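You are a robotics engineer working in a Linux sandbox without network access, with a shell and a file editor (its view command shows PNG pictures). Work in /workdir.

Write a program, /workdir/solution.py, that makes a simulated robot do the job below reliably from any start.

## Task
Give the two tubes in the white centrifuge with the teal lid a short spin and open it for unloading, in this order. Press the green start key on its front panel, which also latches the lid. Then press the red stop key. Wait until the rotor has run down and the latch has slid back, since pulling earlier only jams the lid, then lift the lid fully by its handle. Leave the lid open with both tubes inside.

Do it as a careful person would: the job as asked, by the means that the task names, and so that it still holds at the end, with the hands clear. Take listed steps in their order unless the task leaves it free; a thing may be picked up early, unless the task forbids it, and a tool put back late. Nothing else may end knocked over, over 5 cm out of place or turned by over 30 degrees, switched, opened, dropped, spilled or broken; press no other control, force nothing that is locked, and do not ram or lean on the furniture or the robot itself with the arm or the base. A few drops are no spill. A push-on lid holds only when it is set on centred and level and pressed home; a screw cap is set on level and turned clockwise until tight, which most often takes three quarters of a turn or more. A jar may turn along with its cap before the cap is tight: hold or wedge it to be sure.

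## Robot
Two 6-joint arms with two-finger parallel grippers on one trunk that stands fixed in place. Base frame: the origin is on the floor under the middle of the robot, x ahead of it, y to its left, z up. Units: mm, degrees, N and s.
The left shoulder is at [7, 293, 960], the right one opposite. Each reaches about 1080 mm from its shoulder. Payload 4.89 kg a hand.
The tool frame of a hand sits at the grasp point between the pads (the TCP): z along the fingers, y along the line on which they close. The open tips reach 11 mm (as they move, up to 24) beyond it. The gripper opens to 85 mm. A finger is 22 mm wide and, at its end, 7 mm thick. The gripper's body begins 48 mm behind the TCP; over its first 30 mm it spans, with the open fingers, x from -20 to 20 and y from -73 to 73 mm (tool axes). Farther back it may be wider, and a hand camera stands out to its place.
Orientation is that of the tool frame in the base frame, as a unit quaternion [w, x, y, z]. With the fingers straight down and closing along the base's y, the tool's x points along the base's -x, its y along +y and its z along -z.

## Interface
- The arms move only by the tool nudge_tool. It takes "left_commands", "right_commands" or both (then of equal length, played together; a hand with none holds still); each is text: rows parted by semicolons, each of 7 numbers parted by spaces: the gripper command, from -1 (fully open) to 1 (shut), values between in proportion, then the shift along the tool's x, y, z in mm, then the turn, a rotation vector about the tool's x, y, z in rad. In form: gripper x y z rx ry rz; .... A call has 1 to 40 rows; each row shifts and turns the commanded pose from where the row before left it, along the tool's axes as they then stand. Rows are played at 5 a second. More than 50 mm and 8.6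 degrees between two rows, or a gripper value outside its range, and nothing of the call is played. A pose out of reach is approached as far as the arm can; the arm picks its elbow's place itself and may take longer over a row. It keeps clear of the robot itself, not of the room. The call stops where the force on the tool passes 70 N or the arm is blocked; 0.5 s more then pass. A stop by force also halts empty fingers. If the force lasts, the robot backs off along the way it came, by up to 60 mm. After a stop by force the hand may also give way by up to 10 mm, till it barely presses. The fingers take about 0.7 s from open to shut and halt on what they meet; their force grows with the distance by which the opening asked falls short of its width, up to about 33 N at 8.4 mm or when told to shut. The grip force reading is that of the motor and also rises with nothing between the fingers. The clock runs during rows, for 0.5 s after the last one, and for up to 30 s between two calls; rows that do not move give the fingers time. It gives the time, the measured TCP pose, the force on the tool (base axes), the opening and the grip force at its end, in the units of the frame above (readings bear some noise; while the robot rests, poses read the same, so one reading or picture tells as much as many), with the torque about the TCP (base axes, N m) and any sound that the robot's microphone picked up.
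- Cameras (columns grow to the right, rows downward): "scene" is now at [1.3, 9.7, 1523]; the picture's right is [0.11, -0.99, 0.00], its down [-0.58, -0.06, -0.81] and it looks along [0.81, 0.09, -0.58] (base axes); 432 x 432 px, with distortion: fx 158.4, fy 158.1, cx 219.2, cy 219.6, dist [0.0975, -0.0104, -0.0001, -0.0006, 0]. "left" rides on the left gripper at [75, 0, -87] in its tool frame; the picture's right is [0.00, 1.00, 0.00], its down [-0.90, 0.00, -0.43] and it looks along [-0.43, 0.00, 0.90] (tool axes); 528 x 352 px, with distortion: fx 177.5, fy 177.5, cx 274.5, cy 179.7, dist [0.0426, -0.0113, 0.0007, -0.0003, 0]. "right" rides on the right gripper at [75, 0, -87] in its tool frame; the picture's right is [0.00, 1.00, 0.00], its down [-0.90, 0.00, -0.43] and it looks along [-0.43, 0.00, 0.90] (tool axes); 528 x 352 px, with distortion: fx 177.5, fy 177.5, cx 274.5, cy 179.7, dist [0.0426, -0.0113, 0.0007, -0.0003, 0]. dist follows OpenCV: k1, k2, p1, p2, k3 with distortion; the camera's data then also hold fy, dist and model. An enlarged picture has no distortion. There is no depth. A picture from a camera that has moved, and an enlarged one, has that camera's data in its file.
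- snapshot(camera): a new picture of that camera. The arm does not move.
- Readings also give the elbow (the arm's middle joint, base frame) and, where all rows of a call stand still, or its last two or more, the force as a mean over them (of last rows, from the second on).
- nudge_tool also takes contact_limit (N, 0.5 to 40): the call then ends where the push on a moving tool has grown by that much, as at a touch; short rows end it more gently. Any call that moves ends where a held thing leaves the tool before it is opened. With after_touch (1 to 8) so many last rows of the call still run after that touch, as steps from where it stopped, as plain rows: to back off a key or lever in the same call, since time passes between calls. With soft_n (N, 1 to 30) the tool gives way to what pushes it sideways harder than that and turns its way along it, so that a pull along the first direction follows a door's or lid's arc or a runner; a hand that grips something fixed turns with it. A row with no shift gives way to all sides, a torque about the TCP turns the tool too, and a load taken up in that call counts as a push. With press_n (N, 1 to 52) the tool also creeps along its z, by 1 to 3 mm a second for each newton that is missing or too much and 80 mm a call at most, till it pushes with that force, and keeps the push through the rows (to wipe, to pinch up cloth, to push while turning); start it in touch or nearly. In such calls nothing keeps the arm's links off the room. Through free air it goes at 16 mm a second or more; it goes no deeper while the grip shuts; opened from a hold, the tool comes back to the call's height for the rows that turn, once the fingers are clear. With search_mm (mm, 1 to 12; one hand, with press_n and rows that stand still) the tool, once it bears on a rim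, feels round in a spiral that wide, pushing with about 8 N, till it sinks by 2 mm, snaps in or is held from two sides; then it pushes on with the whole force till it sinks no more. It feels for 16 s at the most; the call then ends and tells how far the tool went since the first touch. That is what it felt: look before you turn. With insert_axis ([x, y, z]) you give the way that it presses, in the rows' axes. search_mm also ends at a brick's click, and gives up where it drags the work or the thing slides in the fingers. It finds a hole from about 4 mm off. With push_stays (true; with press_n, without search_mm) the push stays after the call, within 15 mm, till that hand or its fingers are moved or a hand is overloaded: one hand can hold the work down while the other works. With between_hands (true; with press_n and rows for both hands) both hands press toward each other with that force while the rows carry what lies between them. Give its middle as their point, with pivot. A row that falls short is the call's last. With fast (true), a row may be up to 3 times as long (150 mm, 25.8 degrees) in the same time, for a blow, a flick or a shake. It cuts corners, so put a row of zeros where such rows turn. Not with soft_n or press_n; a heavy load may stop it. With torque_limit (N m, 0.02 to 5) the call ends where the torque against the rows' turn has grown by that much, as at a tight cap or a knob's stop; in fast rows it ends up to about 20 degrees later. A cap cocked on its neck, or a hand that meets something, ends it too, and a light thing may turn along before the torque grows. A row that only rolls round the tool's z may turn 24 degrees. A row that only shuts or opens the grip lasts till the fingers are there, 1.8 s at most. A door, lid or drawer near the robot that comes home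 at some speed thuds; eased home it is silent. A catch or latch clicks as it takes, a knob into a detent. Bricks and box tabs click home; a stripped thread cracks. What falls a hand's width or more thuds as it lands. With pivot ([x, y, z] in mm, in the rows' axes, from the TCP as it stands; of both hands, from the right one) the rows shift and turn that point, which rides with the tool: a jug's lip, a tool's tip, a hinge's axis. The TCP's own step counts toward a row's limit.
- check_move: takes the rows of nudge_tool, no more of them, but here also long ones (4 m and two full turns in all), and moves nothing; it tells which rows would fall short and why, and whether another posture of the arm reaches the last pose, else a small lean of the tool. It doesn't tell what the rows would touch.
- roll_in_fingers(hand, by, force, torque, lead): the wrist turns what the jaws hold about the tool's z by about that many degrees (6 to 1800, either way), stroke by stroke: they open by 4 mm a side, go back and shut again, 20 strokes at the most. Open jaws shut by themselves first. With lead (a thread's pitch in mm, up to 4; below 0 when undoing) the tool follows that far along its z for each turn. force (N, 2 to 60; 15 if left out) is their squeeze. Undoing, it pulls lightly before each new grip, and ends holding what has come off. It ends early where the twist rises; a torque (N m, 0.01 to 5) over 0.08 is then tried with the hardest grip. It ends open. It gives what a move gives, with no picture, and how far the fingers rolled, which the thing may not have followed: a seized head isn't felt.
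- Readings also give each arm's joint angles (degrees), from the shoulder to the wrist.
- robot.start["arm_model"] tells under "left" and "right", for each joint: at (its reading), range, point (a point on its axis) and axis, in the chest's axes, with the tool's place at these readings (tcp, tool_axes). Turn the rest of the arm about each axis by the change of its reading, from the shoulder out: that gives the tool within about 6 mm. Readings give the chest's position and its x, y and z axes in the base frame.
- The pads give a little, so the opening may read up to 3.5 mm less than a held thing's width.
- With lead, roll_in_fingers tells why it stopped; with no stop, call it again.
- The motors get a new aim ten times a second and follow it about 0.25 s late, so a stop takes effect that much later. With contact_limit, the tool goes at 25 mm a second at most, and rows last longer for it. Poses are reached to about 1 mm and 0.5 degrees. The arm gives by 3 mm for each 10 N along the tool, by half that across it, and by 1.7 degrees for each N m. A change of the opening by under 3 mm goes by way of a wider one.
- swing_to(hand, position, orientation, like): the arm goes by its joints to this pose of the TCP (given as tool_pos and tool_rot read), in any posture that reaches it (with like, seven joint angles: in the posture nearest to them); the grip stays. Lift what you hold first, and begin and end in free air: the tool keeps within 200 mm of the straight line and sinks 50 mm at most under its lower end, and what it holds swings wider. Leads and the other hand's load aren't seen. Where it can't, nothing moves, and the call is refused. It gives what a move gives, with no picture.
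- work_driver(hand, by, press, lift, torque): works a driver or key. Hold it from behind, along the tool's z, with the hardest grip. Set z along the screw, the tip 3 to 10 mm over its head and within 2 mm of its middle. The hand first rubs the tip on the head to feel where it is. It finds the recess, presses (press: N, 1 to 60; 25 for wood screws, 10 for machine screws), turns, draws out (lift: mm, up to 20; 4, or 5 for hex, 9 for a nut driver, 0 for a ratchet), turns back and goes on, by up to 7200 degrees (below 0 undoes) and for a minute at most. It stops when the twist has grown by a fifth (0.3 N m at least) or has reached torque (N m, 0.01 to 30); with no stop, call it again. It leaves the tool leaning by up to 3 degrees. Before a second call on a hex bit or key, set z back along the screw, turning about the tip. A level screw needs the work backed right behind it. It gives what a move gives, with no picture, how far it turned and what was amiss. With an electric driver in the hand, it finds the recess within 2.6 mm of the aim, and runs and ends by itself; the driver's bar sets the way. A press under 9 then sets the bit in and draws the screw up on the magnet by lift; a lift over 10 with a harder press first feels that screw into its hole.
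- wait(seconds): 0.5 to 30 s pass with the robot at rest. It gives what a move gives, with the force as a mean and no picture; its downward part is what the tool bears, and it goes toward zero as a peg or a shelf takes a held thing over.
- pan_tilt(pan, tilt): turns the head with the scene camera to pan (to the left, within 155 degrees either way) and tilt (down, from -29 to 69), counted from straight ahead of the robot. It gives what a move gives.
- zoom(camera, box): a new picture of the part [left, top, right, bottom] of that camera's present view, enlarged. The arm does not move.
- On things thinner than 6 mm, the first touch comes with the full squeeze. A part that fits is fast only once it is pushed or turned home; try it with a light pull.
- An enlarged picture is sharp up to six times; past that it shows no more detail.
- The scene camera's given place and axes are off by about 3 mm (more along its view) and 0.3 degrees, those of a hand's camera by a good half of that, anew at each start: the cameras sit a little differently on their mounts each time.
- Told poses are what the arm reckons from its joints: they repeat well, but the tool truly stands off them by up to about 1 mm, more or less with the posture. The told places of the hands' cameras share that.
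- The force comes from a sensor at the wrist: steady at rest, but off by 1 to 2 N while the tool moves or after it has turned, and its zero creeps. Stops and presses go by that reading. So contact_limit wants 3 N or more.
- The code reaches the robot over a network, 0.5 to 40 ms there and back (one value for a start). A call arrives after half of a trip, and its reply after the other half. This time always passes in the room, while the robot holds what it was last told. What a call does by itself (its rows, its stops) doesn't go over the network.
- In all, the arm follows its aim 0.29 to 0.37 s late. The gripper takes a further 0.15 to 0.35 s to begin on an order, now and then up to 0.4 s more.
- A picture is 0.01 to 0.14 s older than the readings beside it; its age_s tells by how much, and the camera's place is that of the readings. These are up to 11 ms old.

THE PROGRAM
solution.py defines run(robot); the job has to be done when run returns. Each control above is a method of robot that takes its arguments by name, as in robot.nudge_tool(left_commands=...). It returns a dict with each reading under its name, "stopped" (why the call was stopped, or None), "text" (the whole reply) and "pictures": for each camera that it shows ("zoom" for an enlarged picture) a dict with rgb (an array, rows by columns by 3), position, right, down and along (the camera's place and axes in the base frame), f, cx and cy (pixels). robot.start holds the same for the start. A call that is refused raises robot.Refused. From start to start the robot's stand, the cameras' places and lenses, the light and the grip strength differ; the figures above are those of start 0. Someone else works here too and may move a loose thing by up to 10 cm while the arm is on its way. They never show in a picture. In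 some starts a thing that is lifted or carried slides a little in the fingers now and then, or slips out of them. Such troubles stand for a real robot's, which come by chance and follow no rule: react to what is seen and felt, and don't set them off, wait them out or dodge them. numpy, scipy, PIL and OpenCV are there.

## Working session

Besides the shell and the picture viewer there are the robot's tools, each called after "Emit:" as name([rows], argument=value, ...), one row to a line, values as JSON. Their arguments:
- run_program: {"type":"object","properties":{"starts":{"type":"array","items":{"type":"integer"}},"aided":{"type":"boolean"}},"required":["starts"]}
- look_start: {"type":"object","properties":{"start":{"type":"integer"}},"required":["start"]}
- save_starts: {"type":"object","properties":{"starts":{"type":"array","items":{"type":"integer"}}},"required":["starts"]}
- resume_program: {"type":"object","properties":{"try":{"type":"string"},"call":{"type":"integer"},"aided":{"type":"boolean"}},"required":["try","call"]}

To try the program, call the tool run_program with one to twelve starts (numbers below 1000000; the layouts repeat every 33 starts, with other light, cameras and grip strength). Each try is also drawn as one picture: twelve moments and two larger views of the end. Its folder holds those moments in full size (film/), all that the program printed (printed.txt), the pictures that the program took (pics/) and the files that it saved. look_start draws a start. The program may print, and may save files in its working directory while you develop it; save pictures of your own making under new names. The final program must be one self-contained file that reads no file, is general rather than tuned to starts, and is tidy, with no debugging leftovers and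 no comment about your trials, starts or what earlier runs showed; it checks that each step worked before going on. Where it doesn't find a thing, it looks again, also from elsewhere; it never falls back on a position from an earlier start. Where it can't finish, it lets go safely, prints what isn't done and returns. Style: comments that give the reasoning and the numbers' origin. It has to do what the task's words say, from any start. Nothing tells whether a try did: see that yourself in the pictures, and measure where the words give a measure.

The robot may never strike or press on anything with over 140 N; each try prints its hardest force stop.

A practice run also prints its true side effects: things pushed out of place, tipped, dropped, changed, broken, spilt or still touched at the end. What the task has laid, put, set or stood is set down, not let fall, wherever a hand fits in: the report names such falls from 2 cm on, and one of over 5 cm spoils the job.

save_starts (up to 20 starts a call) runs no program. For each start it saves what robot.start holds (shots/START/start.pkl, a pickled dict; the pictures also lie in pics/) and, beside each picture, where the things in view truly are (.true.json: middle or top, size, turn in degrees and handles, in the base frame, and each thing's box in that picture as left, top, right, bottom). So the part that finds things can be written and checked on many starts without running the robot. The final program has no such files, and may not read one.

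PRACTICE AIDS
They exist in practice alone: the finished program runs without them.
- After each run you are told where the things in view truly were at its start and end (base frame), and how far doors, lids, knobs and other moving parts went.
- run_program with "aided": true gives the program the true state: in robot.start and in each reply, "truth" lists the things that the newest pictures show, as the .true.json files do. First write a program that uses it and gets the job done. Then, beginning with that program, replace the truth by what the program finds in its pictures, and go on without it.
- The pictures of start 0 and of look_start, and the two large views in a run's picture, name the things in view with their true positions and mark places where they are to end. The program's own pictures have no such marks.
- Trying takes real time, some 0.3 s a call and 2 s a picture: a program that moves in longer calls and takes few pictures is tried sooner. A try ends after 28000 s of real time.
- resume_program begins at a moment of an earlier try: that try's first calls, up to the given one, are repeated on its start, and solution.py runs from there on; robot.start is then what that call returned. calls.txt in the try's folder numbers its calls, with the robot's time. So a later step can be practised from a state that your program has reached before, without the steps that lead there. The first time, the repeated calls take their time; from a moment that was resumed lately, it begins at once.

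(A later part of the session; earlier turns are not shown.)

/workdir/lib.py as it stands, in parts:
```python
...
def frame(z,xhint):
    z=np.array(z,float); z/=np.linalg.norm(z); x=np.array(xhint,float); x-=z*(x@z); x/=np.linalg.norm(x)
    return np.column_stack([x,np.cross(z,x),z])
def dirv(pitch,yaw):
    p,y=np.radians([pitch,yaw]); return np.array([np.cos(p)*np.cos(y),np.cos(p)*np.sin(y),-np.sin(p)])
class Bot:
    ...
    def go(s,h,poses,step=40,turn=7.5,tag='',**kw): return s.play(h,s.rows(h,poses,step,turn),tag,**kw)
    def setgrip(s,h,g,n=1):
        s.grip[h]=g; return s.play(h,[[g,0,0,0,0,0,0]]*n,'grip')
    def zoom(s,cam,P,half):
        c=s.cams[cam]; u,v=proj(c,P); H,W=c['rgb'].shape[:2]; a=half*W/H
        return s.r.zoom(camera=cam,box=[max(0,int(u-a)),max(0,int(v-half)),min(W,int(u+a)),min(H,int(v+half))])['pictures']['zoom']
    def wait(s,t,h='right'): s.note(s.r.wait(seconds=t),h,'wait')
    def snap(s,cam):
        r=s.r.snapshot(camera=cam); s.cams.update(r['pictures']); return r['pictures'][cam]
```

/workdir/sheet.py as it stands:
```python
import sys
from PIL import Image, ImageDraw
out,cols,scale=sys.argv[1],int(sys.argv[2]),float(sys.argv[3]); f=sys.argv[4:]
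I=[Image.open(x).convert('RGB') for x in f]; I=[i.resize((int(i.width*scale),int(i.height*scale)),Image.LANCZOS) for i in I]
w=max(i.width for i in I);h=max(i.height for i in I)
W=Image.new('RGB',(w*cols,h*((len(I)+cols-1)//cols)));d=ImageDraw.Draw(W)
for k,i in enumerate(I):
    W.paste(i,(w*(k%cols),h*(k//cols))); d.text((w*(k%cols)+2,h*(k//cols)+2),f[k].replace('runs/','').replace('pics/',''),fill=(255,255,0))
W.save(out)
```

View /workdir/pics/a.png

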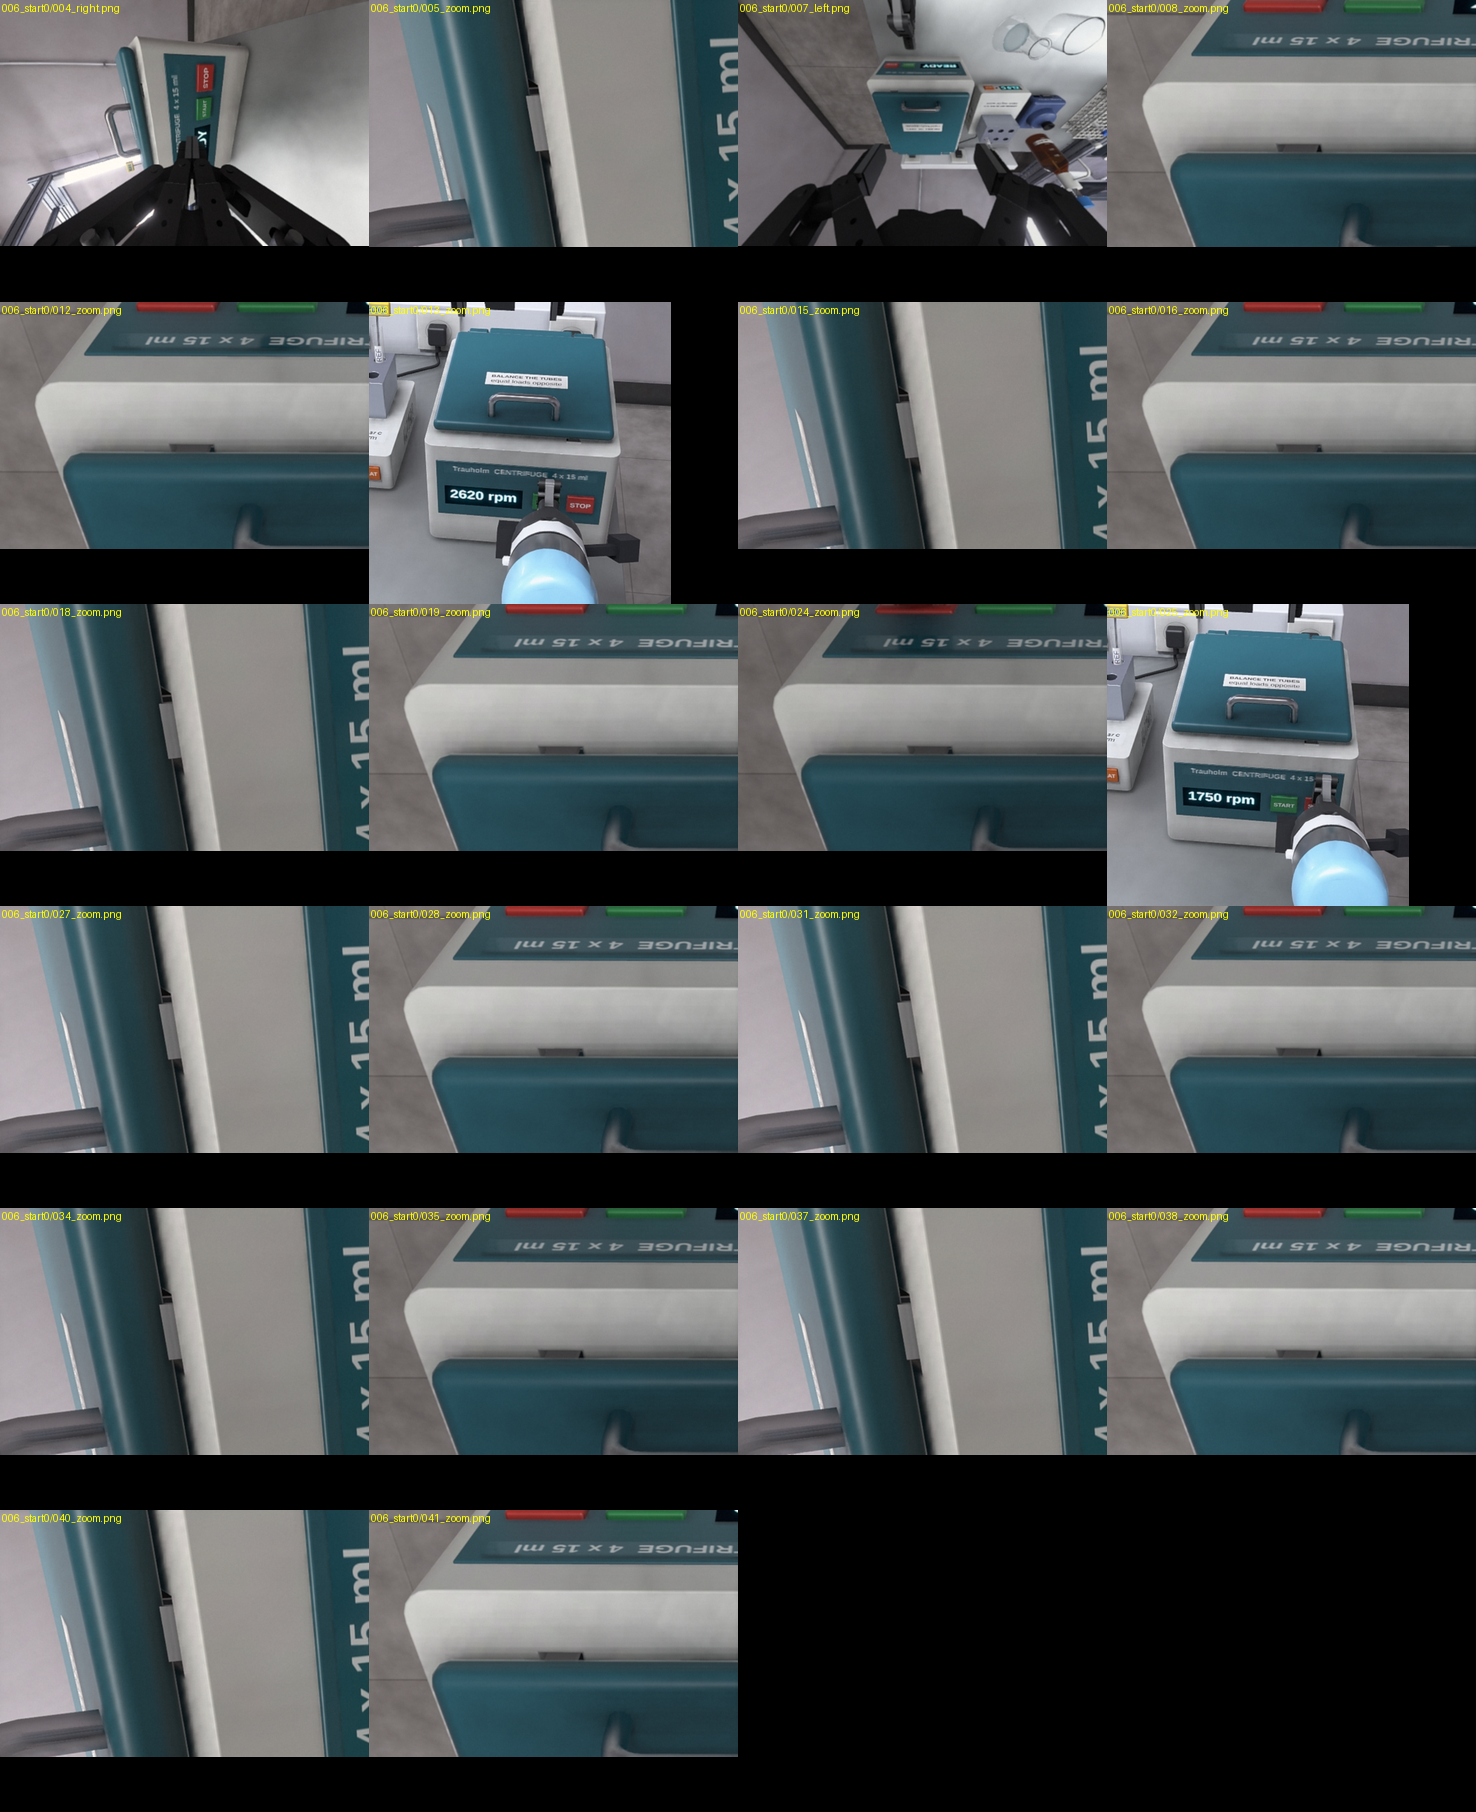

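```bash
cd /workdir; cat > kin.py <<'E'
import numpy as np
def reach(h,P,z):
    """distance shoulder-wrist1, for TCP P and tool z"""
    s=1 if h=='left' else -1
    w=np.array(P,float)-242*np.array(z)-[60,420*s,960]
    rho=np.hypot(w[0],w[1]); yaw=np.arctan2(w[1],w[0])+s*np.arcsin(134/rho)
    r=np.array([np.cos(yaw),np.sin(yaw),0]); a=np.array([-r[1],r[0],0])
    a5=np.cross(z,a); n=np.linalg.norm(a5); a5/=n
    w1=w+s*134*a-100*a5
    return np.linalg.norm(w1),np.degrees(np.arcsin(min(1,n))),w1+[60,420*s,960]
if __name__=='__main__':
  print(reach('left',[357.3,151.5,1395.5],[0,0,-1]))
  for piv in ([906,22,1024],[856,72,1024],[856,122,1024]):
   for h in ('left','right'):
    for th in (60,70,80,85,90,95):
      t=np.radians(th); s=1 if h=='left' else -1
      H=np.array(piv)+[-231*np.cos(t)+41*np.sin(t),s*15,231*np.sin(t)+41*np.cos(t)]
      o=[]
      for psi in (0,15,30,45,60):
        best=None
        for phi in range(0,120):
          f,p=np.radians([phi,psi]); z=np.array([np.cos(p)*np.cos(f),-s*np.sin(p),-np.cos(p)*np.sin(f)])
          if reach(h,H-14*z,z)[0]<813: best=phi
        o.append(best)
      print(piv,h,th,o)
E
python3 kin.py
cat > e3.py <<'E'
def run(robot):
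    b=Bot(robot); T={t['name']:t for t in robot.start['truth']}
    p=np.array(T['centrifuge lid']['pivot'])
    # right camera as a side observer
    look=np.array([0,1,0.]); 
    def campose(pos,pitch,yaw,h='right'):
        a=dirv(pitch,yaw); up=frame(a,[0,0,1])[:,0]
        z=0.9025*a-0.4305*up*-1; x=-0.4305*a+0.9025*up
        R=frame(z,x); return (np.array(pos)-R@[75,0,-87],R)
    R0=frame([0,0,-1],[0,-1,0])
    b.go('right',[(p+[-400,-330,250],R0)])
    a=dirv(0,90); x=np.array([-1,0,0.]); R=frame(0.9025*a+0.4305*x,-0.4305*a+0.9025*x)
    a=dirv(10,55); x=frame(a,[0,0,-1])[:,0]
    R=frame(dirv(35,65),[0,0,-1])
    b.go('right',[(p+[-254,-260,25]-R@[75,0,-87],R)])
    b.snap('right'); b.zoom('right',p+[-240,0,25],45)
    h='left'; b.grip[h]=0.1
    def hp(th,phi,psi=20,back=0):
        t,f,s=np.radians([th,phi,psi])
        H=p+[-231*np.cos(t)+41*np.sin(t),0,231*np.sin(t)+41*np.cos(t)]
        z=np.array([np.cos(s)*np.cos(f),-np.sin(s),-np.cos(s)*np.sin(f)])
        return H-(10+back)*z,frame(z,[0,1,0])
    b.go(h,[hp(0,55,back=80)]); b.snap('left'); b.zoom('left',p+[-231,0,41],80)
    b.go(h,[hp(0,55)],step=10)
    b.setgrip(h,1,3)
    b.zoom('right',p+[-250,0,55],70);b.snap('left')
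    for a0,a1 in ((0,10),(10,30),(30,50),(50,65)):
        b.go(h,[hp(t,55) for t in np.arange(a0+1,a1+.1,1)],tag='lift %d'%a1); b.snap('right'); b.wait(0.5,h)
    b.zoom('right',hp(65,55)[0],50)
    b.setgrip(h,0.6,3); b.wait(2,h); b.snap('left')
E
cat lib.py e3.py > solution.py
```

```text
(np.float64(732.1374256288677), np.float64(90.0), array([ 316.31609515,  313.59972098, 1637.5       ]))
[906, 22, 1024] left 60 [65, 71, 79, 87, 100]
[906, 22, 1024] left 70 [57, 63, 69, 76, 85]
[906, 22, 1024] left 80 [49, 55, 60, 65, 71]
[906, 22, 1024] left 85 [45, 51, 56, 60, 63]
[906, 22, 1024] left 90 [41, 47, 51, 54, 54]
[906, 22, 1024] left 95 [36, 43, 47, 48, 44]
[906, 22, 1024] right 60 [60, 68, 75, 85, 99]
[906, 22, 1024] right 70 [52, 59, 66, 73, 83]
[906, 22, 1024] right 80 [43, 51, 56, 62, 67]
[906, 22, 1024] right 85 [39, 46, 52, 56, 58]
[906, 22, 1024] right 90 [34, 42, 47, 50, 47]
[906, 22, 1024] right 95 [29, 38, 42, 43, 32]
[856, 72, 1024] left 60 [77, 83, 91, 101, 115]
[856, 72, 1024] left 70 [69, 75, 82, 90, 101]
[856, 72, 1024] left 80 [62, 68, 73, 80, 88]
[856, 72, 1024] left 85 [59, 64, 70, 75, 82]
[856, 72, 1024] left 90 [56, 61, 66, 71, 77]
[856, 72, 1024] left 95 [53, 58, 62, 67, 71]
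[856, 72, 1024] right 60 [62, 71, 81, 94, 113]
[856, 72, 1024] right 70 [54, 63, 71, 82, 97]
[856, 72, 1024] right 80 [46, 55, 62, 70, 81]
[856, 72, 1024] right 85 [42, 51, 58, 65, 73]
[856, 72, 1024] right 90 [38, 47, 54, 59, 65]
[856, 72, 1024] right 95 [34, 43, 50, 54, 56]
[856, 122, 1024] left 60 [81, 86, 93, 101, 114]
[856, 122, 1024] left 70 [73, 78, 84, 91, 100]
[856, 122, 1024] left 80 [66, 71, 76, 81, 88]
[856, 122, 1024] left 85 [63, 67, 72, 77, 82]
[856, 122, 1024] left 90 [60, 64, 68, 72, 77]
[856, 122, 1024] left 95 [57, 61, 65, 68, 71]
[856, 122, 1024] right 60 [55, 65, 76, 89, 109]
[856, 122, 1024] right 70 [47, 57, 66, 76, 91]
[856, 122, 1024] right 80 [38, 48, 56, 64, 74]
[856, 122, 1024] right 85 [33, 44, 52, 58, 64]
[856, 122, 1024] right 90 [28, 39, 47, 52, 54]
[856, 122, 1024] right 95 [20, 35, 42, 46, 43]
```

Emit:
run_program(starts=[0], aided=true)

```text
start 0: the program ran to its end; ended at 38 s after 27 calls; force stops 0; side effects: centrifuge lid is still touched; picture: runs/007_start0/film.png
truly, at the start (base frame, mm): centrifuge start key middle [628.0, -13.0, 940.0], slid to -0.0 (shut 0.0, open 2.0); centrifuge stop key middle [628.0, -56.0, 940.0], slid to -0.0 (shut 0.0, open 2.0); centrifuge lid middle [779.0, 22.0, 1028.0], turned to -0.0 degrees (shut 0.0, open 95.0)
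truly, at the end (base frame, mm): centrifuge start key middle [628.0, -13.0, 940.0], slid to -0.0 (shut 0.0, open 2.0); centrifuge stop key middle [628.0, -56.0, 940.0], slid to -0.0 (shut 0.0, open 2.0); centrifuge lid middle [855.0, 22.0, 1141.0], turned to 64.8 degrees (shut 0.0, open 95.0); tube cap middle [720.0, 22.0, 1004.0], turned -90.0 degrees; test tube middle [720.0, 22.0, 949.0], turned -90.0 degrees; centrifuge middle [771.0, 22.0, 940.0], turned -90.0 degrees; tube cap middle [840.0, 22.0, 1004.0], turned -90.0 degrees; centrifuge rotor middle [780.0, 22.0, 933.0], turned to 0.0 degrees (shut 0.0, open 360.0); stem thermometer middle [879.0, 255.0, 1014.0], turned -90.0 degrees; centrifuge cord middle [1005.0, -23.0, 857.0]; heater key middle [719.0, 243.0, 888.0], slid to -0.0 (shut 0.0, open 2.0); centrifuge plug middle [1103.0, -50.0, 912.0], turned -90.0 degrees; sponge middle [365.0, 55.0, 866.0]; flask of water middle [580.0, 260.0, 922.0], turned -90.0 degrees; block heater middle [820.0, 290.0, 917.0], turned -90.0 degrees
truly, parts that move: centrifuge start key slides from 0 (shut) to 2 (open) mm: -0 at the start, -0 to -0 on the way, -0 at the end; centrifuge stop key slides from 0 (shut) to 2 (open) mm: -0 at the start, -0 to -0 on the way, -0 at the end; centrifuge lid turns from 0 (shut) to 95 (open) degrees: -0 at the start, -0 to 65 on the way, 64.8 at the end; heater key slides from 0 (shut) to 2 (open) mm: -0 at the start, -0 to -0 on the way, -0 at the end; centrifuge rotor turns from 0 (shut) to 360 (open) degrees: 0 at the start, 0 to 0 on the way, 0 at the end
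[] [-0.0, -0.0, -0.0]
 t 5.5 right [700.7, -135.8, 1060.2] F [1.3, -0.3, -0.2] T [0.04, 0.18, 0.19] w 85.2 0.2 q [-2.9, 18.1, 0.0, 104.4, 150.4, 41.0, -54.9] stop None [] [-0.0, -0.0, -0.0, -0.0]
 t 8.9 left [625.6, 51.5, 1134.5] F [-1.0, -0.5, -2.4] T [-0.1, -0.32, 0.06] w 38.4 0.0 q [18.3, 7.1, 0.0, 101.2, 147.2, 81.0, -75.2] stop None [] [-0.0, -0.0, -0.0, -0.0]
 t 11.4 left [670.0, 26.1, 1071.9] F [-0.9, -0.3, -1.4] T [-0.05, -0.23, 0.04] w 38.4 0.0 q [19.5, 17.1, 0.0, 98.7, 154.8, 82.1, -73.8] stop None [] [-0.0, -0.0, -0.0, -0.0]
grip t 13.2 left [669.5, 26.2, 1071.7] F [-3.6, -0.4, -1.8] T [0.1, -0.32, -0.13] w 9.9 33.3 q [19.5, 17.1, 0.0, 98.7, 154.6, 82.0, -74.3] stop None [] [-0.0, -0.0, 0.1, -0.0]
lift 10 t 15.9 left [679.9, 26.3, 1112.3] F [-3.5, 0.0, -4.8] T [0.03, -0.07, -0.48] w 9.9 32.9 q [18.7, 16.1, 0.0, 93.6, 148.1, 80.5, -74.8] stop None [] [-0.0, -0.0, 10.3, -0.0]
wait t 16.9 left [680.0, 26.3, 1112.5] F [-3.2, 0.6, -4.1] T [-0.06, -0.04, -0.53] w 9.9 33.5 q [18.8, 16.1, 0.0, 93.6, 148.2, 80.6, -74.8] stop None [] [-0.0, -0.0, 10.3, -0.0]
lift 30 t 21.6 left [722.0, 25.8, 1182.4] F [1.3, -0.1, -7.0] T [0.23, -0.08, -0.75] w 10.5 33.2 q [18.0, 18.6, 0.0, 79.8, 137.3, 81.5, -74.9] stop None [] [-0.0, -0.0, 30.5, -0.0]
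wait t 22.6 left [722.1, 25.8, 1182.5] F [2.0, 0.0, -6.5] T [0.26, -0.06, -0.75] w 10.5 33.2 q [18.1, 18.6, 0.0, 79.8, 137.3, 81.5, -74.9] stop None [] [-0.0, -0.0, 30.5, -0.0]
lift 50 t 27.2 left [783.3, 25.4, 1235.5] F [0.7, -3.1, -10.3] T [0.29, -0.17, -0.66] w 9.9 33.2 q [16.2, 26.0, 0.0, 61.4, 125.9, 79.7, -76.5] stop None [] [-0.0, -0.0, 50.3, -0.0]
wait t 28.2 left [783.5, 25.4, 1235.6] F [1.6, -2.7, -9.9] T [0.26, -0.12, -0.71] w 9.9 33.1 q [16.2, 26.0, 0.0, 61.4, 125.9, 79.7, -76.5] stop None [] [-0.0, -0.0, 50.4, -0.0]
lift 65 t 31.8 left [837.7, 25.3, 1259.4] F [-3.0, -3.6, -6.4] T [0.41, 0.16, -0.7] w 9.9 32.7 q [15.0, 35.1, 0.0, 43.5, 116.4, 78.9, -77.6] stop None [] [-0.0, -0.0, 64.9, -0.0]
wait t 32.9 left [837.8, 25.3, 1259.4] F [-2.1, -3.7, -6.6] T [0.36, 0.17, -0.72] w 9.9 32.6 q [14.9, 35.1, 0.0, 43.4, 116.3, 78.9, -77.6] stop None [] [-0.0, -0.0, 65.0, -0.0]
grip t 35.3 left [837.1, 25.2, 1260.6] F [-2.3, -1.0, 1.1] T [0.01, -0.21, 0.09] w 17.1 0.1 q [15.0, 35.3, 0.0, 42.7, 115.5, 79.1, -77.7] stop None [] [-0.0, -0.0, 64.9, -0.0]
wait t 37.8 left [836.9, 25.2, 1260.5] F [-2.6, -1.0, 1.2] T [0.03, -0.18, 0.09] w 17.1 0.1 q [15.1, 35.3, 0.0, 42.7, 115.5, 79.1, -77.7] stop None [] [-0.0, -0.0, 64.8, -0.0]
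```

```bash
cd /workdir; python3 sheet.py pics/a.png 3 1 $(ls runs/007_start0/pics/*.png | grep -v 000_ | head -12)
```

```text
(no output)
```

View /workdir/pics/a.png

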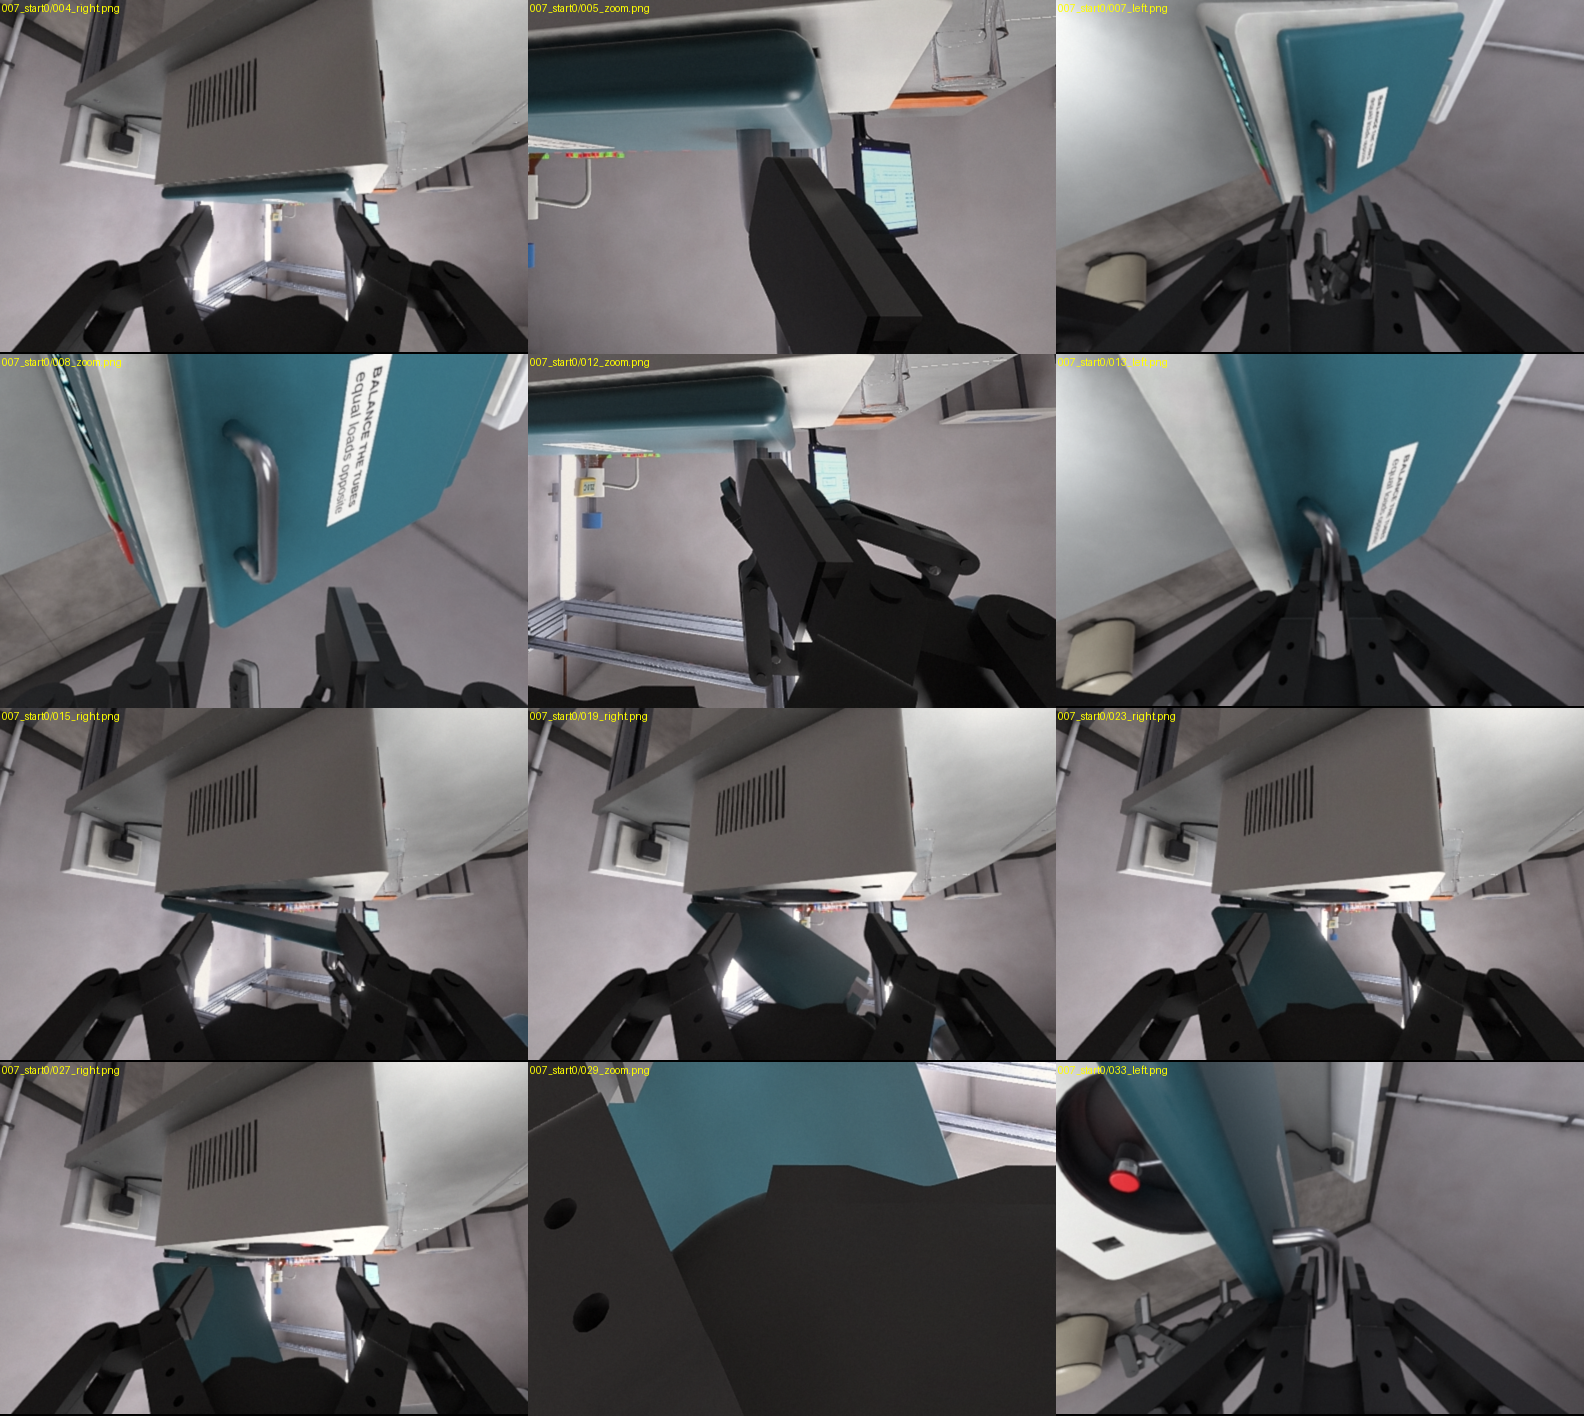

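View /workdir/runs/007_start0/film.png

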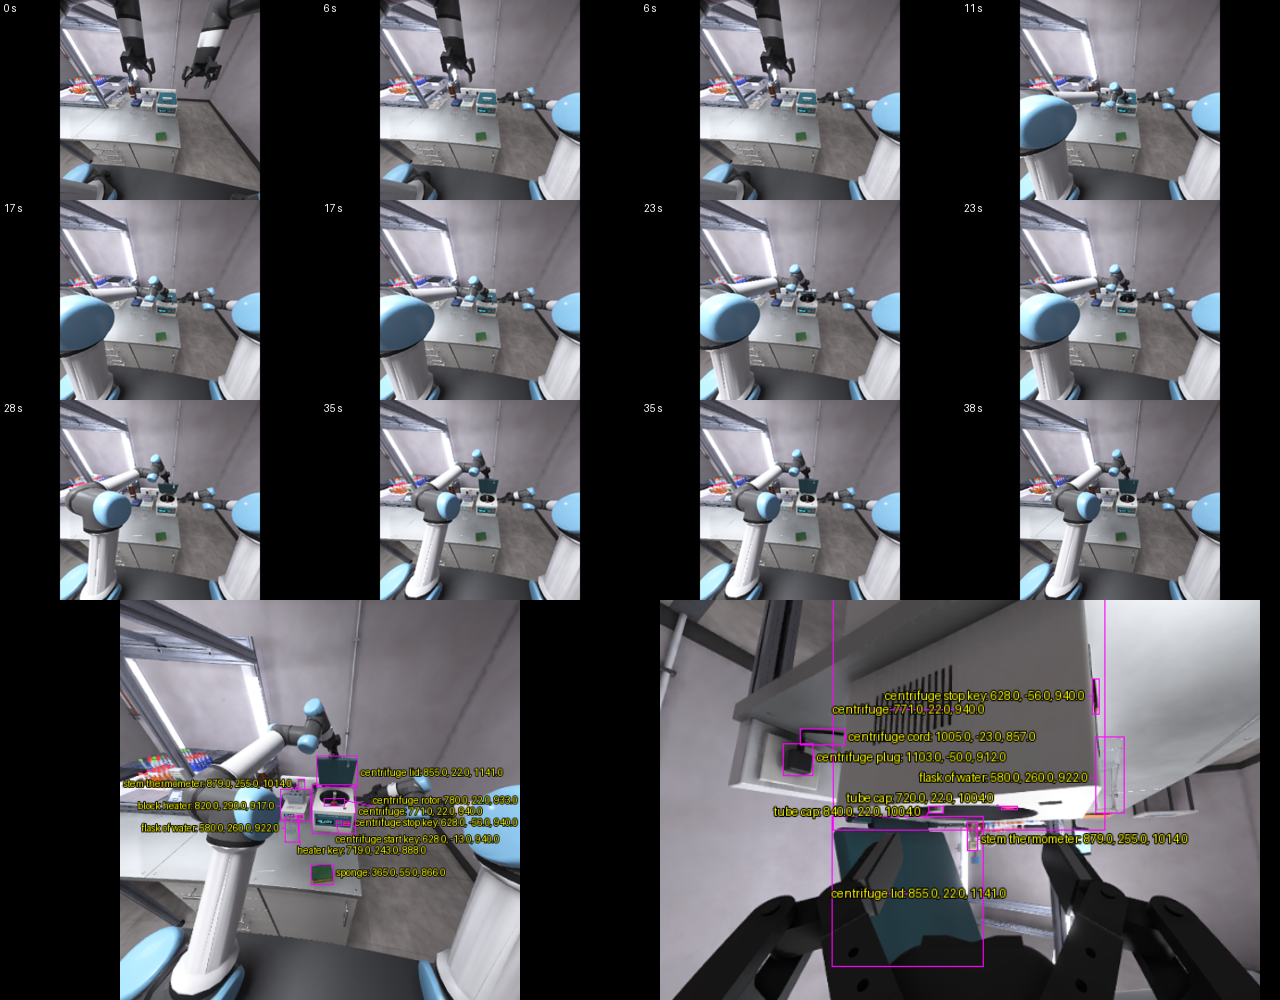

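```bash
cd /workdir; cat > k2.py <<'E'
from kin import *
for piv in ([906,22,1024],[856,72,1024],[856,122,1024]):
    for th in (65,70,80,90,95,97):
      t=np.radians(th); s=1;h='left'
      H=np.array(piv)+[-231*np.cos(t)+41*np.sin(t),s*10,231*np.sin(t)+41*np.cos(t)]
      o=[]
      for psi in (0,10,20,30,45):
        best=None
        for phi in range(0,120):
          f,p=np.radians([phi,psi]); z=np.array([np.cos(p)*np.cos(f),-s*np.sin(p),-np.cos(p)*np.sin(f)]); up=np.array([np.sin(f),0,np.cos(f)])
          if reach(h,H-(11+5.5/np.cos(p)+11*np.tan(p))*z-46*up,z)[0]<808: best=phi
        o.append(best)
      print(piv,h,th,o)
E
python3 k2.py
cat > e4.py <<'E'
def run(robot):
    b=Bot(robot); T={t['name']:t for t in robot.start['truth']}
    p=np.array(T['centrifuge lid']['pivot'])
    R0=frame([0,0,-1],[0,-1,0]); b.grip['right']=1
    b.go('right',[(p+[-400,-330,300],R0)])
    R=frame(dirv(-5,50),[0,0,1])
    b.go('right',[(p+[-300,-330,200],frame(dirv(20,30),[0,-1,0])),(p+[-40,-300,240]-R@[75,0,-87],R)])
    h='left'; b.grip[h]=0.1
    def H(th):
        t=np.radians(th); return p+[-231*np.cos(t)+41*np.sin(t),0,231*np.sin(t)+41*np.cos(t)]
    def hp(th,phi,psi=20,back=0,low=0):
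        t,f,s=np.radians([th,phi,psi])
        z=np.array([np.cos(s)*np.cos(f),-np.sin(s),-np.cos(s)*np.sin(f)]); up=np.array([np.sin(f),0,np.cos(f)])
        return H(th)-(10+back)*z-low*up,frame(z,[0,1,0])
    b.go(h,[hp(0,60,back=80)])
    b.go(h,[hp(0,60)],step=10)
    b.setgrip(h,0.85,3)
    for a0,a1 in ((0,10),(10,30),(30,50),(50,66)):
        b.go(h,[hp(t,60+t/11) for t in np.arange(a0+2,a1+.1,2)],tag='lift %d'%a1); b.wait(0.5,h)
    b.snap('right'); b.zoom('right',H(66),50)
    b.setgrip(h,0.6,3); b.wait(1,h); b.zoom('right',H(66),50)
    b.go(h,[hp(66,66,back=60)],step=10); b.wait(10,h); b.zoom('right',H(66),40)
    b.grip[h]=-1
    b.go(h,[hp(66,40,back=70,low=46)],step=10); b.snap('left')
    b.go(h,[hp(66,40,back=16,low=46)],step=10); b.zoom('right',H(66),50); b.snap('left')
    f=lambda t:40+(t-66)*17/30
    b.go(h,[hp(t,f(t),back=11,low=46) for t in range(66,81)],tag='push'); b.zoom('right',H(80),50)
    b.go(h,[hp(t,f(t),back=11,low=46) for t in range(81,92)],tag='push'); b.zoom('right',H(90),50)
    b.go(h,[hp(t,f(min(t,95)),back=11,low=46) for t in np.arange(91.5,98,.5)],tag='push',contact_limit=6); b.zoom('right',H(95),50); b.snap('left')
    b.go(h,[hp(95,f(95),back=70,low=46)],step=10); b.wait(5,h); b.zoom('right',H(95),40)
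    b.go(h,[(p+[-400,200,380],hp(95,60)[1])])
    b.zoom('scene',p+[-120,0,70],60)
E
cat lib.py e4.py > solution.py
```

```text
[906, 22, 1024] left 65 [68, 72, 77, 81, 90]
[906, 22, 1024] left 70 [64, 69, 73, 77, 85]
[906, 22, 1024] left 80 [57, 62, 66, 70, 76]
[906, 22, 1024] left 90 [50, 55, 59, 62, 67]
[906, 22, 1024] left 95 [47, 51, 55, 59, 63]
[906, 22, 1024] left 97 [45, 50, 54, 57, 61]
[856, 72, 1024] left 65 [80, 83, 88, 92, 100]
[856, 72, 1024] left 70 [76, 80, 84, 88, 96]
[856, 72, 1024] left 80 [70, 73, 77, 81, 88]
[856, 72, 1024] left 90 [64, 67, 71, 74, 80]
[856, 72, 1024] left 95 [61, 65, 68, 71, 77]
[856, 72, 1024] left 97 [60, 64, 67, 70, 75]
[856, 122, 1024] left 65 [83, 86, 90, 94, 101]
[856, 122, 1024] left 70 [80, 83, 86, 90, 96]
[856, 122, 1024] left 80 [73, 76, 79, 83, 88]
[856, 122, 1024] left 90 [67, 70, 73, 76, 81]
[856, 122, 1024] left 95 [65, 68, 71, 73, 78]
[856, 122, 1024] left 97 [64, 67, 70, 72, 77]
```

Emit:
run_program(starts=[0], aided=true)

```text
start 0: the program ran to its end; ended at 71 s after 38 calls; force stops 0; side effects: none; picture: runs/008_start0/film.png
truly, at the start (base frame, mm): centrifuge start key middle [628.0, -13.0, 940.0], slid to -0.0 (shut 0.0, open 2.0); centrifuge stop key middle [628.0, -56.0, 940.0], slid to -0.0 (shut 0.0, open 2.0); centrifuge lid middle [779.0, 22.0, 1028.0], turned to -0.0 degrees (shut 0.0, open 95.0)
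truly, at the end (base frame, mm): centrifuge start key middle [628.0, -13.0, 940.0], slid to -0.0 (shut 0.0, open 2.0); centrifuge stop key middle [628.0, -56.0, 940.0], slid to -0.0 (shut 0.0, open 2.0); centrifuge lid middle [921.0, 22.0, 1151.0], turned to 95.0 degrees (shut 0.0, open 95.0); tube cap middle [840.0, 22.0, 1004.0], turned -90.0 degrees; balance tube middle [840.0, 22.0, 949.0], turned -90.0 degrees; tube cap middle [720.0, 22.0, 1004.0], turned -90.0 degrees; centrifuge plug middle [1103.0, -50.0, 912.0], turned -90.0 degrees; centrifuge rotor middle [780.0, 22.0, 933.0], turned to 0.0 degrees (shut 0.0, open 360.0); centrifuge middle [771.0, 22.0, 940.0], turned -90.0 degrees; centrifuge cord middle [1005.0, -23.0, 857.0]; test tube middle [720.0, 22.0, 949.0], turned -90.0 degrees
truly, parts that move: centrifuge start key slides from 0 (shut) to 2 (open) mm: -0 at the start, -0 to -0 on the way, -0 at the end; centrifuge stop key slides from 0 (shut) to 2 (open) mm: -0 at the start, -0 to -0 on the way, -0 at the end; centrifuge lid turns from 0 (shut) to 95 (open) degrees: -0 at the start, -0 to 95 on the way, 95 at the end; heater key slides from 0 (shut) to 2 (open) mm: -0 at the start, -0 to -0 on the way, -0 at the end; centrifuge rotor turns from 0 (shut) to 360 (open) degrees: 0 at the start, 0 to 0 on the way, 0 at the end; centrifuge lock bolt slides from 0 (shut) to 18 (open) mm: -0 at the start, -0 to -0 on the way, -0 at the end
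0, 19.5, 93.0, 75.9, -77.1] stop None [] [-0.0, -0.0, 66.3, 0.0, -0.0]
wait t 33.8 left [846.2, 25.7, 1259.6] F [-0.8, -1.1, -1.0] T [0.05, -0.15, 0.07] w 16.5 0.1 q [14.0, 45.7, 0.0, 19.5, 93.0, 75.9, -77.1] stop None [] [-0.0, -0.0, 66.3, 0.0, -0.0]
 t 35.8 left [823.8, 48.8, 1312.4] F [-0.7, -1.7, -1.5] T [0.1, -0.18, 0.08] w 16.5 0.0 q [12.8, 44.7, 0.0, 12.6, 85.0, 75.8, -77.3] stop None [] [-0.0, -0.0, 66.3, 0.0]
wait t 46.3 left [823.8, 48.9, 1312.5] F [-0.6, -1.1, -1.6] T [0.02, -0.19, 0.05] w 16.5 0.2 q [12.8, 44.8, 0.0, 12.5, 85.0, 75.8, -77.3] stop None [] [-0.0, -0.0, 66.3, 0.0]
 t 48.6 left [762.8, 49.3, 1264.4] F [-0.1, -0.7, -2.3] T [-0.04, -0.28, 0.06] w 85.2 0.1 q [15.9, 18.6, 0.0, 76.1, 147.3, 82.9, -79.8] stop None [] [-0.0, -0.0, 66.3, 0.0, -0.0]
 t 50.4 left [800.6, 30.5, 1232.6] F [-1.1, -0.8, -1.8] T [-0.01, -0.31, 0.12] w 85.2 0.2 q [16.3, 25.0, 0.0, 71.7, 149.2, 82.6, -79.5] stop None [] [-0.0, -0.0, 66.3, -0.0, 0.0, -0.0]
push t 54.1 left [858.8, 29.4, 1242.8] F [-2.6, -1.7, 1.4] T [0.01, -0.45, 0.06] w 85.2 0.2 q [14.7, 34.6, 0.0, 51.0, 130.8, 80.4, -79.4] stop None [] [-0.0, -0.0, 79.8, 0.0, -0.0, -0.0]
push t 56.9 left [902.2, 29.5, 1242.8] F [-0.8, -1.0, 1.7] T [0.02, -0.32, 0.05] w 85.2 0.0 q [13.4, 46.6, 0.0, 26.7, 111.9, 77.9, -78.6] stop None [] [-0.0, -0.0, 91.2, 0.0, -0.0]
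push t 60.1 left [923.3, 28.2, 1242.4] F [-0.2, 0.3, 1.5] T [-0.05, -0.08, -0.06] w 86.1 1.0 q [13.2, 57.7, 0.0, 4.6, 99.8, 77.9, -78.8] stop stopped in row 13 (left hand): the force on the tool changed by as much as was asked; the commanded pose now lies on the row's line, as far along as the tool got ['left hand out of reach, approached as far as the arm can: row 13 (row 13: joint 3 at its end (1 is at the shoulder); short by 4.0 mm and 0.0 degrees)', "stopped in row 13 (left hand): the force on the tool changed by as much as was asked; the commanded pose now lies on the row's line, as far along as the tool got"] [-0.0, -0.0, 95.0, 0.0, -0.0]
 t 62.2 left [886.5, 49.9, 1287.8] F [-0.4, -0.2, -0.1] T [0.03, -0.05, 0.02] w 85.2 0.1 q [12.1, 47.2, 0.0, 17.3, 100.8, 76.9, -79.5] stop None [] [-0.0, -0.0, 95.0, 0.0]
wait t 67.7 left [886.6, 49.9, 1287.5] F [0.3, -0.1, 0.2] T [0.03, 0.05, -0.01] w 85.2 0.0 q [12.1, 47.2, 0.0, 17.2, 100.8, 76.9, -79.5] stop None [] [-0.0, -0.0, 95.0, 0.0]
 t 70.5 left [505.6, 222.1, 1403.6] F [0.9, -0.7, -0.1] T [0.08, 0.11, -0.01] w 85.2 0.0 q [-3.3, -15.3, 0.0, 77.8, 91.8, 68.3, -93.2] stop None [] [-0.0, -0.0, 95.0, 0.0]
```

```bash
cd /workdir; head -15 runs/008_start0/printed.txt | cut -c1-220; python3 sheet.py pics/a.png 3 1 $(ls runs/008_start0/pics/*.png | grep -v 000_ | tail -12)
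```

```text
 t 3.1 right [505.8, -308.1, 1324.2] F [2.2, 1.2, -2.4] T [-0.19, 0.4, 0.07] w 0.0 26.5 q [-2.8, -0.9, 0.0, 63.4, 62.3, 90.2, -92.7] stop None [] [-0.0, -0.0, -0.0]
 t 8.7 right [925.4, -206.0, 1197.2] F [5.7, -1.8, -0.8] T [0.01, -0.08, 0.84] w 0.0 27.2 q [-8.5, 54.6, 0.0, 54.8, 209.3, 31.8, -171.5] stop None [] [-0.0, -0.0, -0.0]
 t 12.2 left [632.1, 51.7, 1137.8] F [-1.0, -0.8, -1.3] T [-0.01, -0.21, 0.08] w 38.4 0.0 q [17.6, 8.4, 0.0, 96.5, 138.8, 79.4, -74.8] stop None [] [-0.0, -0.0, -0.0, -0.0]
 t 14.4 left [670.0, 25.5, 1073.8] F [-0.1, -1.1, -1.8] T [0.0, -0.14, 0.06] w 38.4 0.1 q [18.9, 17.3, 0.0, 95.4, 146.9, 80.2, -73.5] stop None [] [-0.0, -0.0, -0.0, -0.0]
grip t 16.6 left [669.3, 25.3, 1073.1] F [-4.2, -0.3, -1.3] T [0.0, -0.13, -0.21] w 9.9 12.6 q [18.9, 17.3, 0.0, 95.5, 147.0, 79.8, -73.7] stop None [] [-0.0, -0.0, -0.0, -0.0]
lift 10 t 18.3 left [678.9, 25.2, 1112.3] F [-8.2, -1.8, -2.3] T [0.07, -0.06, -0.27] w 9.9 12.4 q [18.5, 16.7, 0.0, 89.9, 140.1, 79.5, -73.9] stop None [] [-0.0, -0.0, 9.7, -0.0]
wait t 19.3 left [679.2, 25.3, 1113.3] F [-7.9, -4.1, -1.1] T [0.18, -0.08, -0.12] w 9.9 12.4 q [18.4, 16.7, 0.0, 89.5, 139.5, 79.4, -74.0] stop None [] [-0.0, -0.0, 9.9, -0.0]
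lift 30 t 21.9 left [722.1, 25.3, 1184.2] F [-5.8, -3.6, -1.2] T [-0.08, -0.14, -0.35] w 9.9 13.8 q [17.0, 20.4, 0.0, 73.4, 125.6, 78.1, -74.5] stop None [] [-0.0, -0.0, 30.5, -0.0]
wait t 22.9 left [722.2, 25.3, 1184.3] F [-5.5, -3.6, -1.2] T [-0.08, -0.12, -0.37] w 9.9 13.4 q [17.0, 20.4, 0.0, 73.4, 125.6, 78.1, -74.4] stop None [] [-0.0, -0.0, 30.5, -0.0]
lift 50 t 25.6 left [785.2, 25.2, 1235.1] F [-4.8, -7.0, -0.4] T [-0.05, -0.17, -0.3] w 9.9 13.5 q [15.5, 30.2, 0.0, 50.4, 110.2, 77.4, -75.7] stop None [] [-0.0, -0.0, 50.3, -0.0]
wait t 26.6 left [785.4, 25.2, 1235.2] F [-3.9, -7.6, -1.2] T [-0.06, -0.21, -0.3] w 9.9 13.4 q [15.5, 30.2, 0.0, 50.4, 110.2, 77.4, -75.7] stop None [] [-0.0, -0.0, 50.4, -0.0]
lift 66 t 28.8 left [846.0, 25.7, 1259.6] F [-3.0, -7.8, -1.8] T [-0.07, -0.14, -0.31] w 9.9 13.5 q [13.9, 45.4, 0.0, 20.1, 93.4, 75.6, -76.9] stop None [] [-0.0, -0.0, 66.4, -0.0]
wait t 29.8 left [846.4, 25.7, 1259.6] F [-2.6, -8.4, -1.9] T [-0.03, -0.18, -0.27] w 9.9 13.2 q [13.9, 45.6, 0.0, 19.9, 93.3, 75.6, -76.9] stop None [] [-0.0, -0.0, 66.4, -0.0]
grip t 32.3 left [846.2, 25.7, 1259.7] F [-0.7, -1.0, -1.2] T [0.02, -0.16, 0.05] w 16.5 0.2 q [14.0, 45.7, 0.0, 19.5, 93.0, 75.9, -77.1] stop None [] [-0.0, -0.0, 66.3, 0.0, -0.0]
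wait t 33.8 left [846.2, 25.7, 1259.6] F [-0.8, -1.1, -1.0] T [0.05, -0.15, 0.07] w 16.5 0.1 q [14.0, 45.7, 0.0, 19.5, 93.0, 75.9, -77.1] stop None [] [-0.0, -0.0, 66.3, 0.0, -0.0]
```

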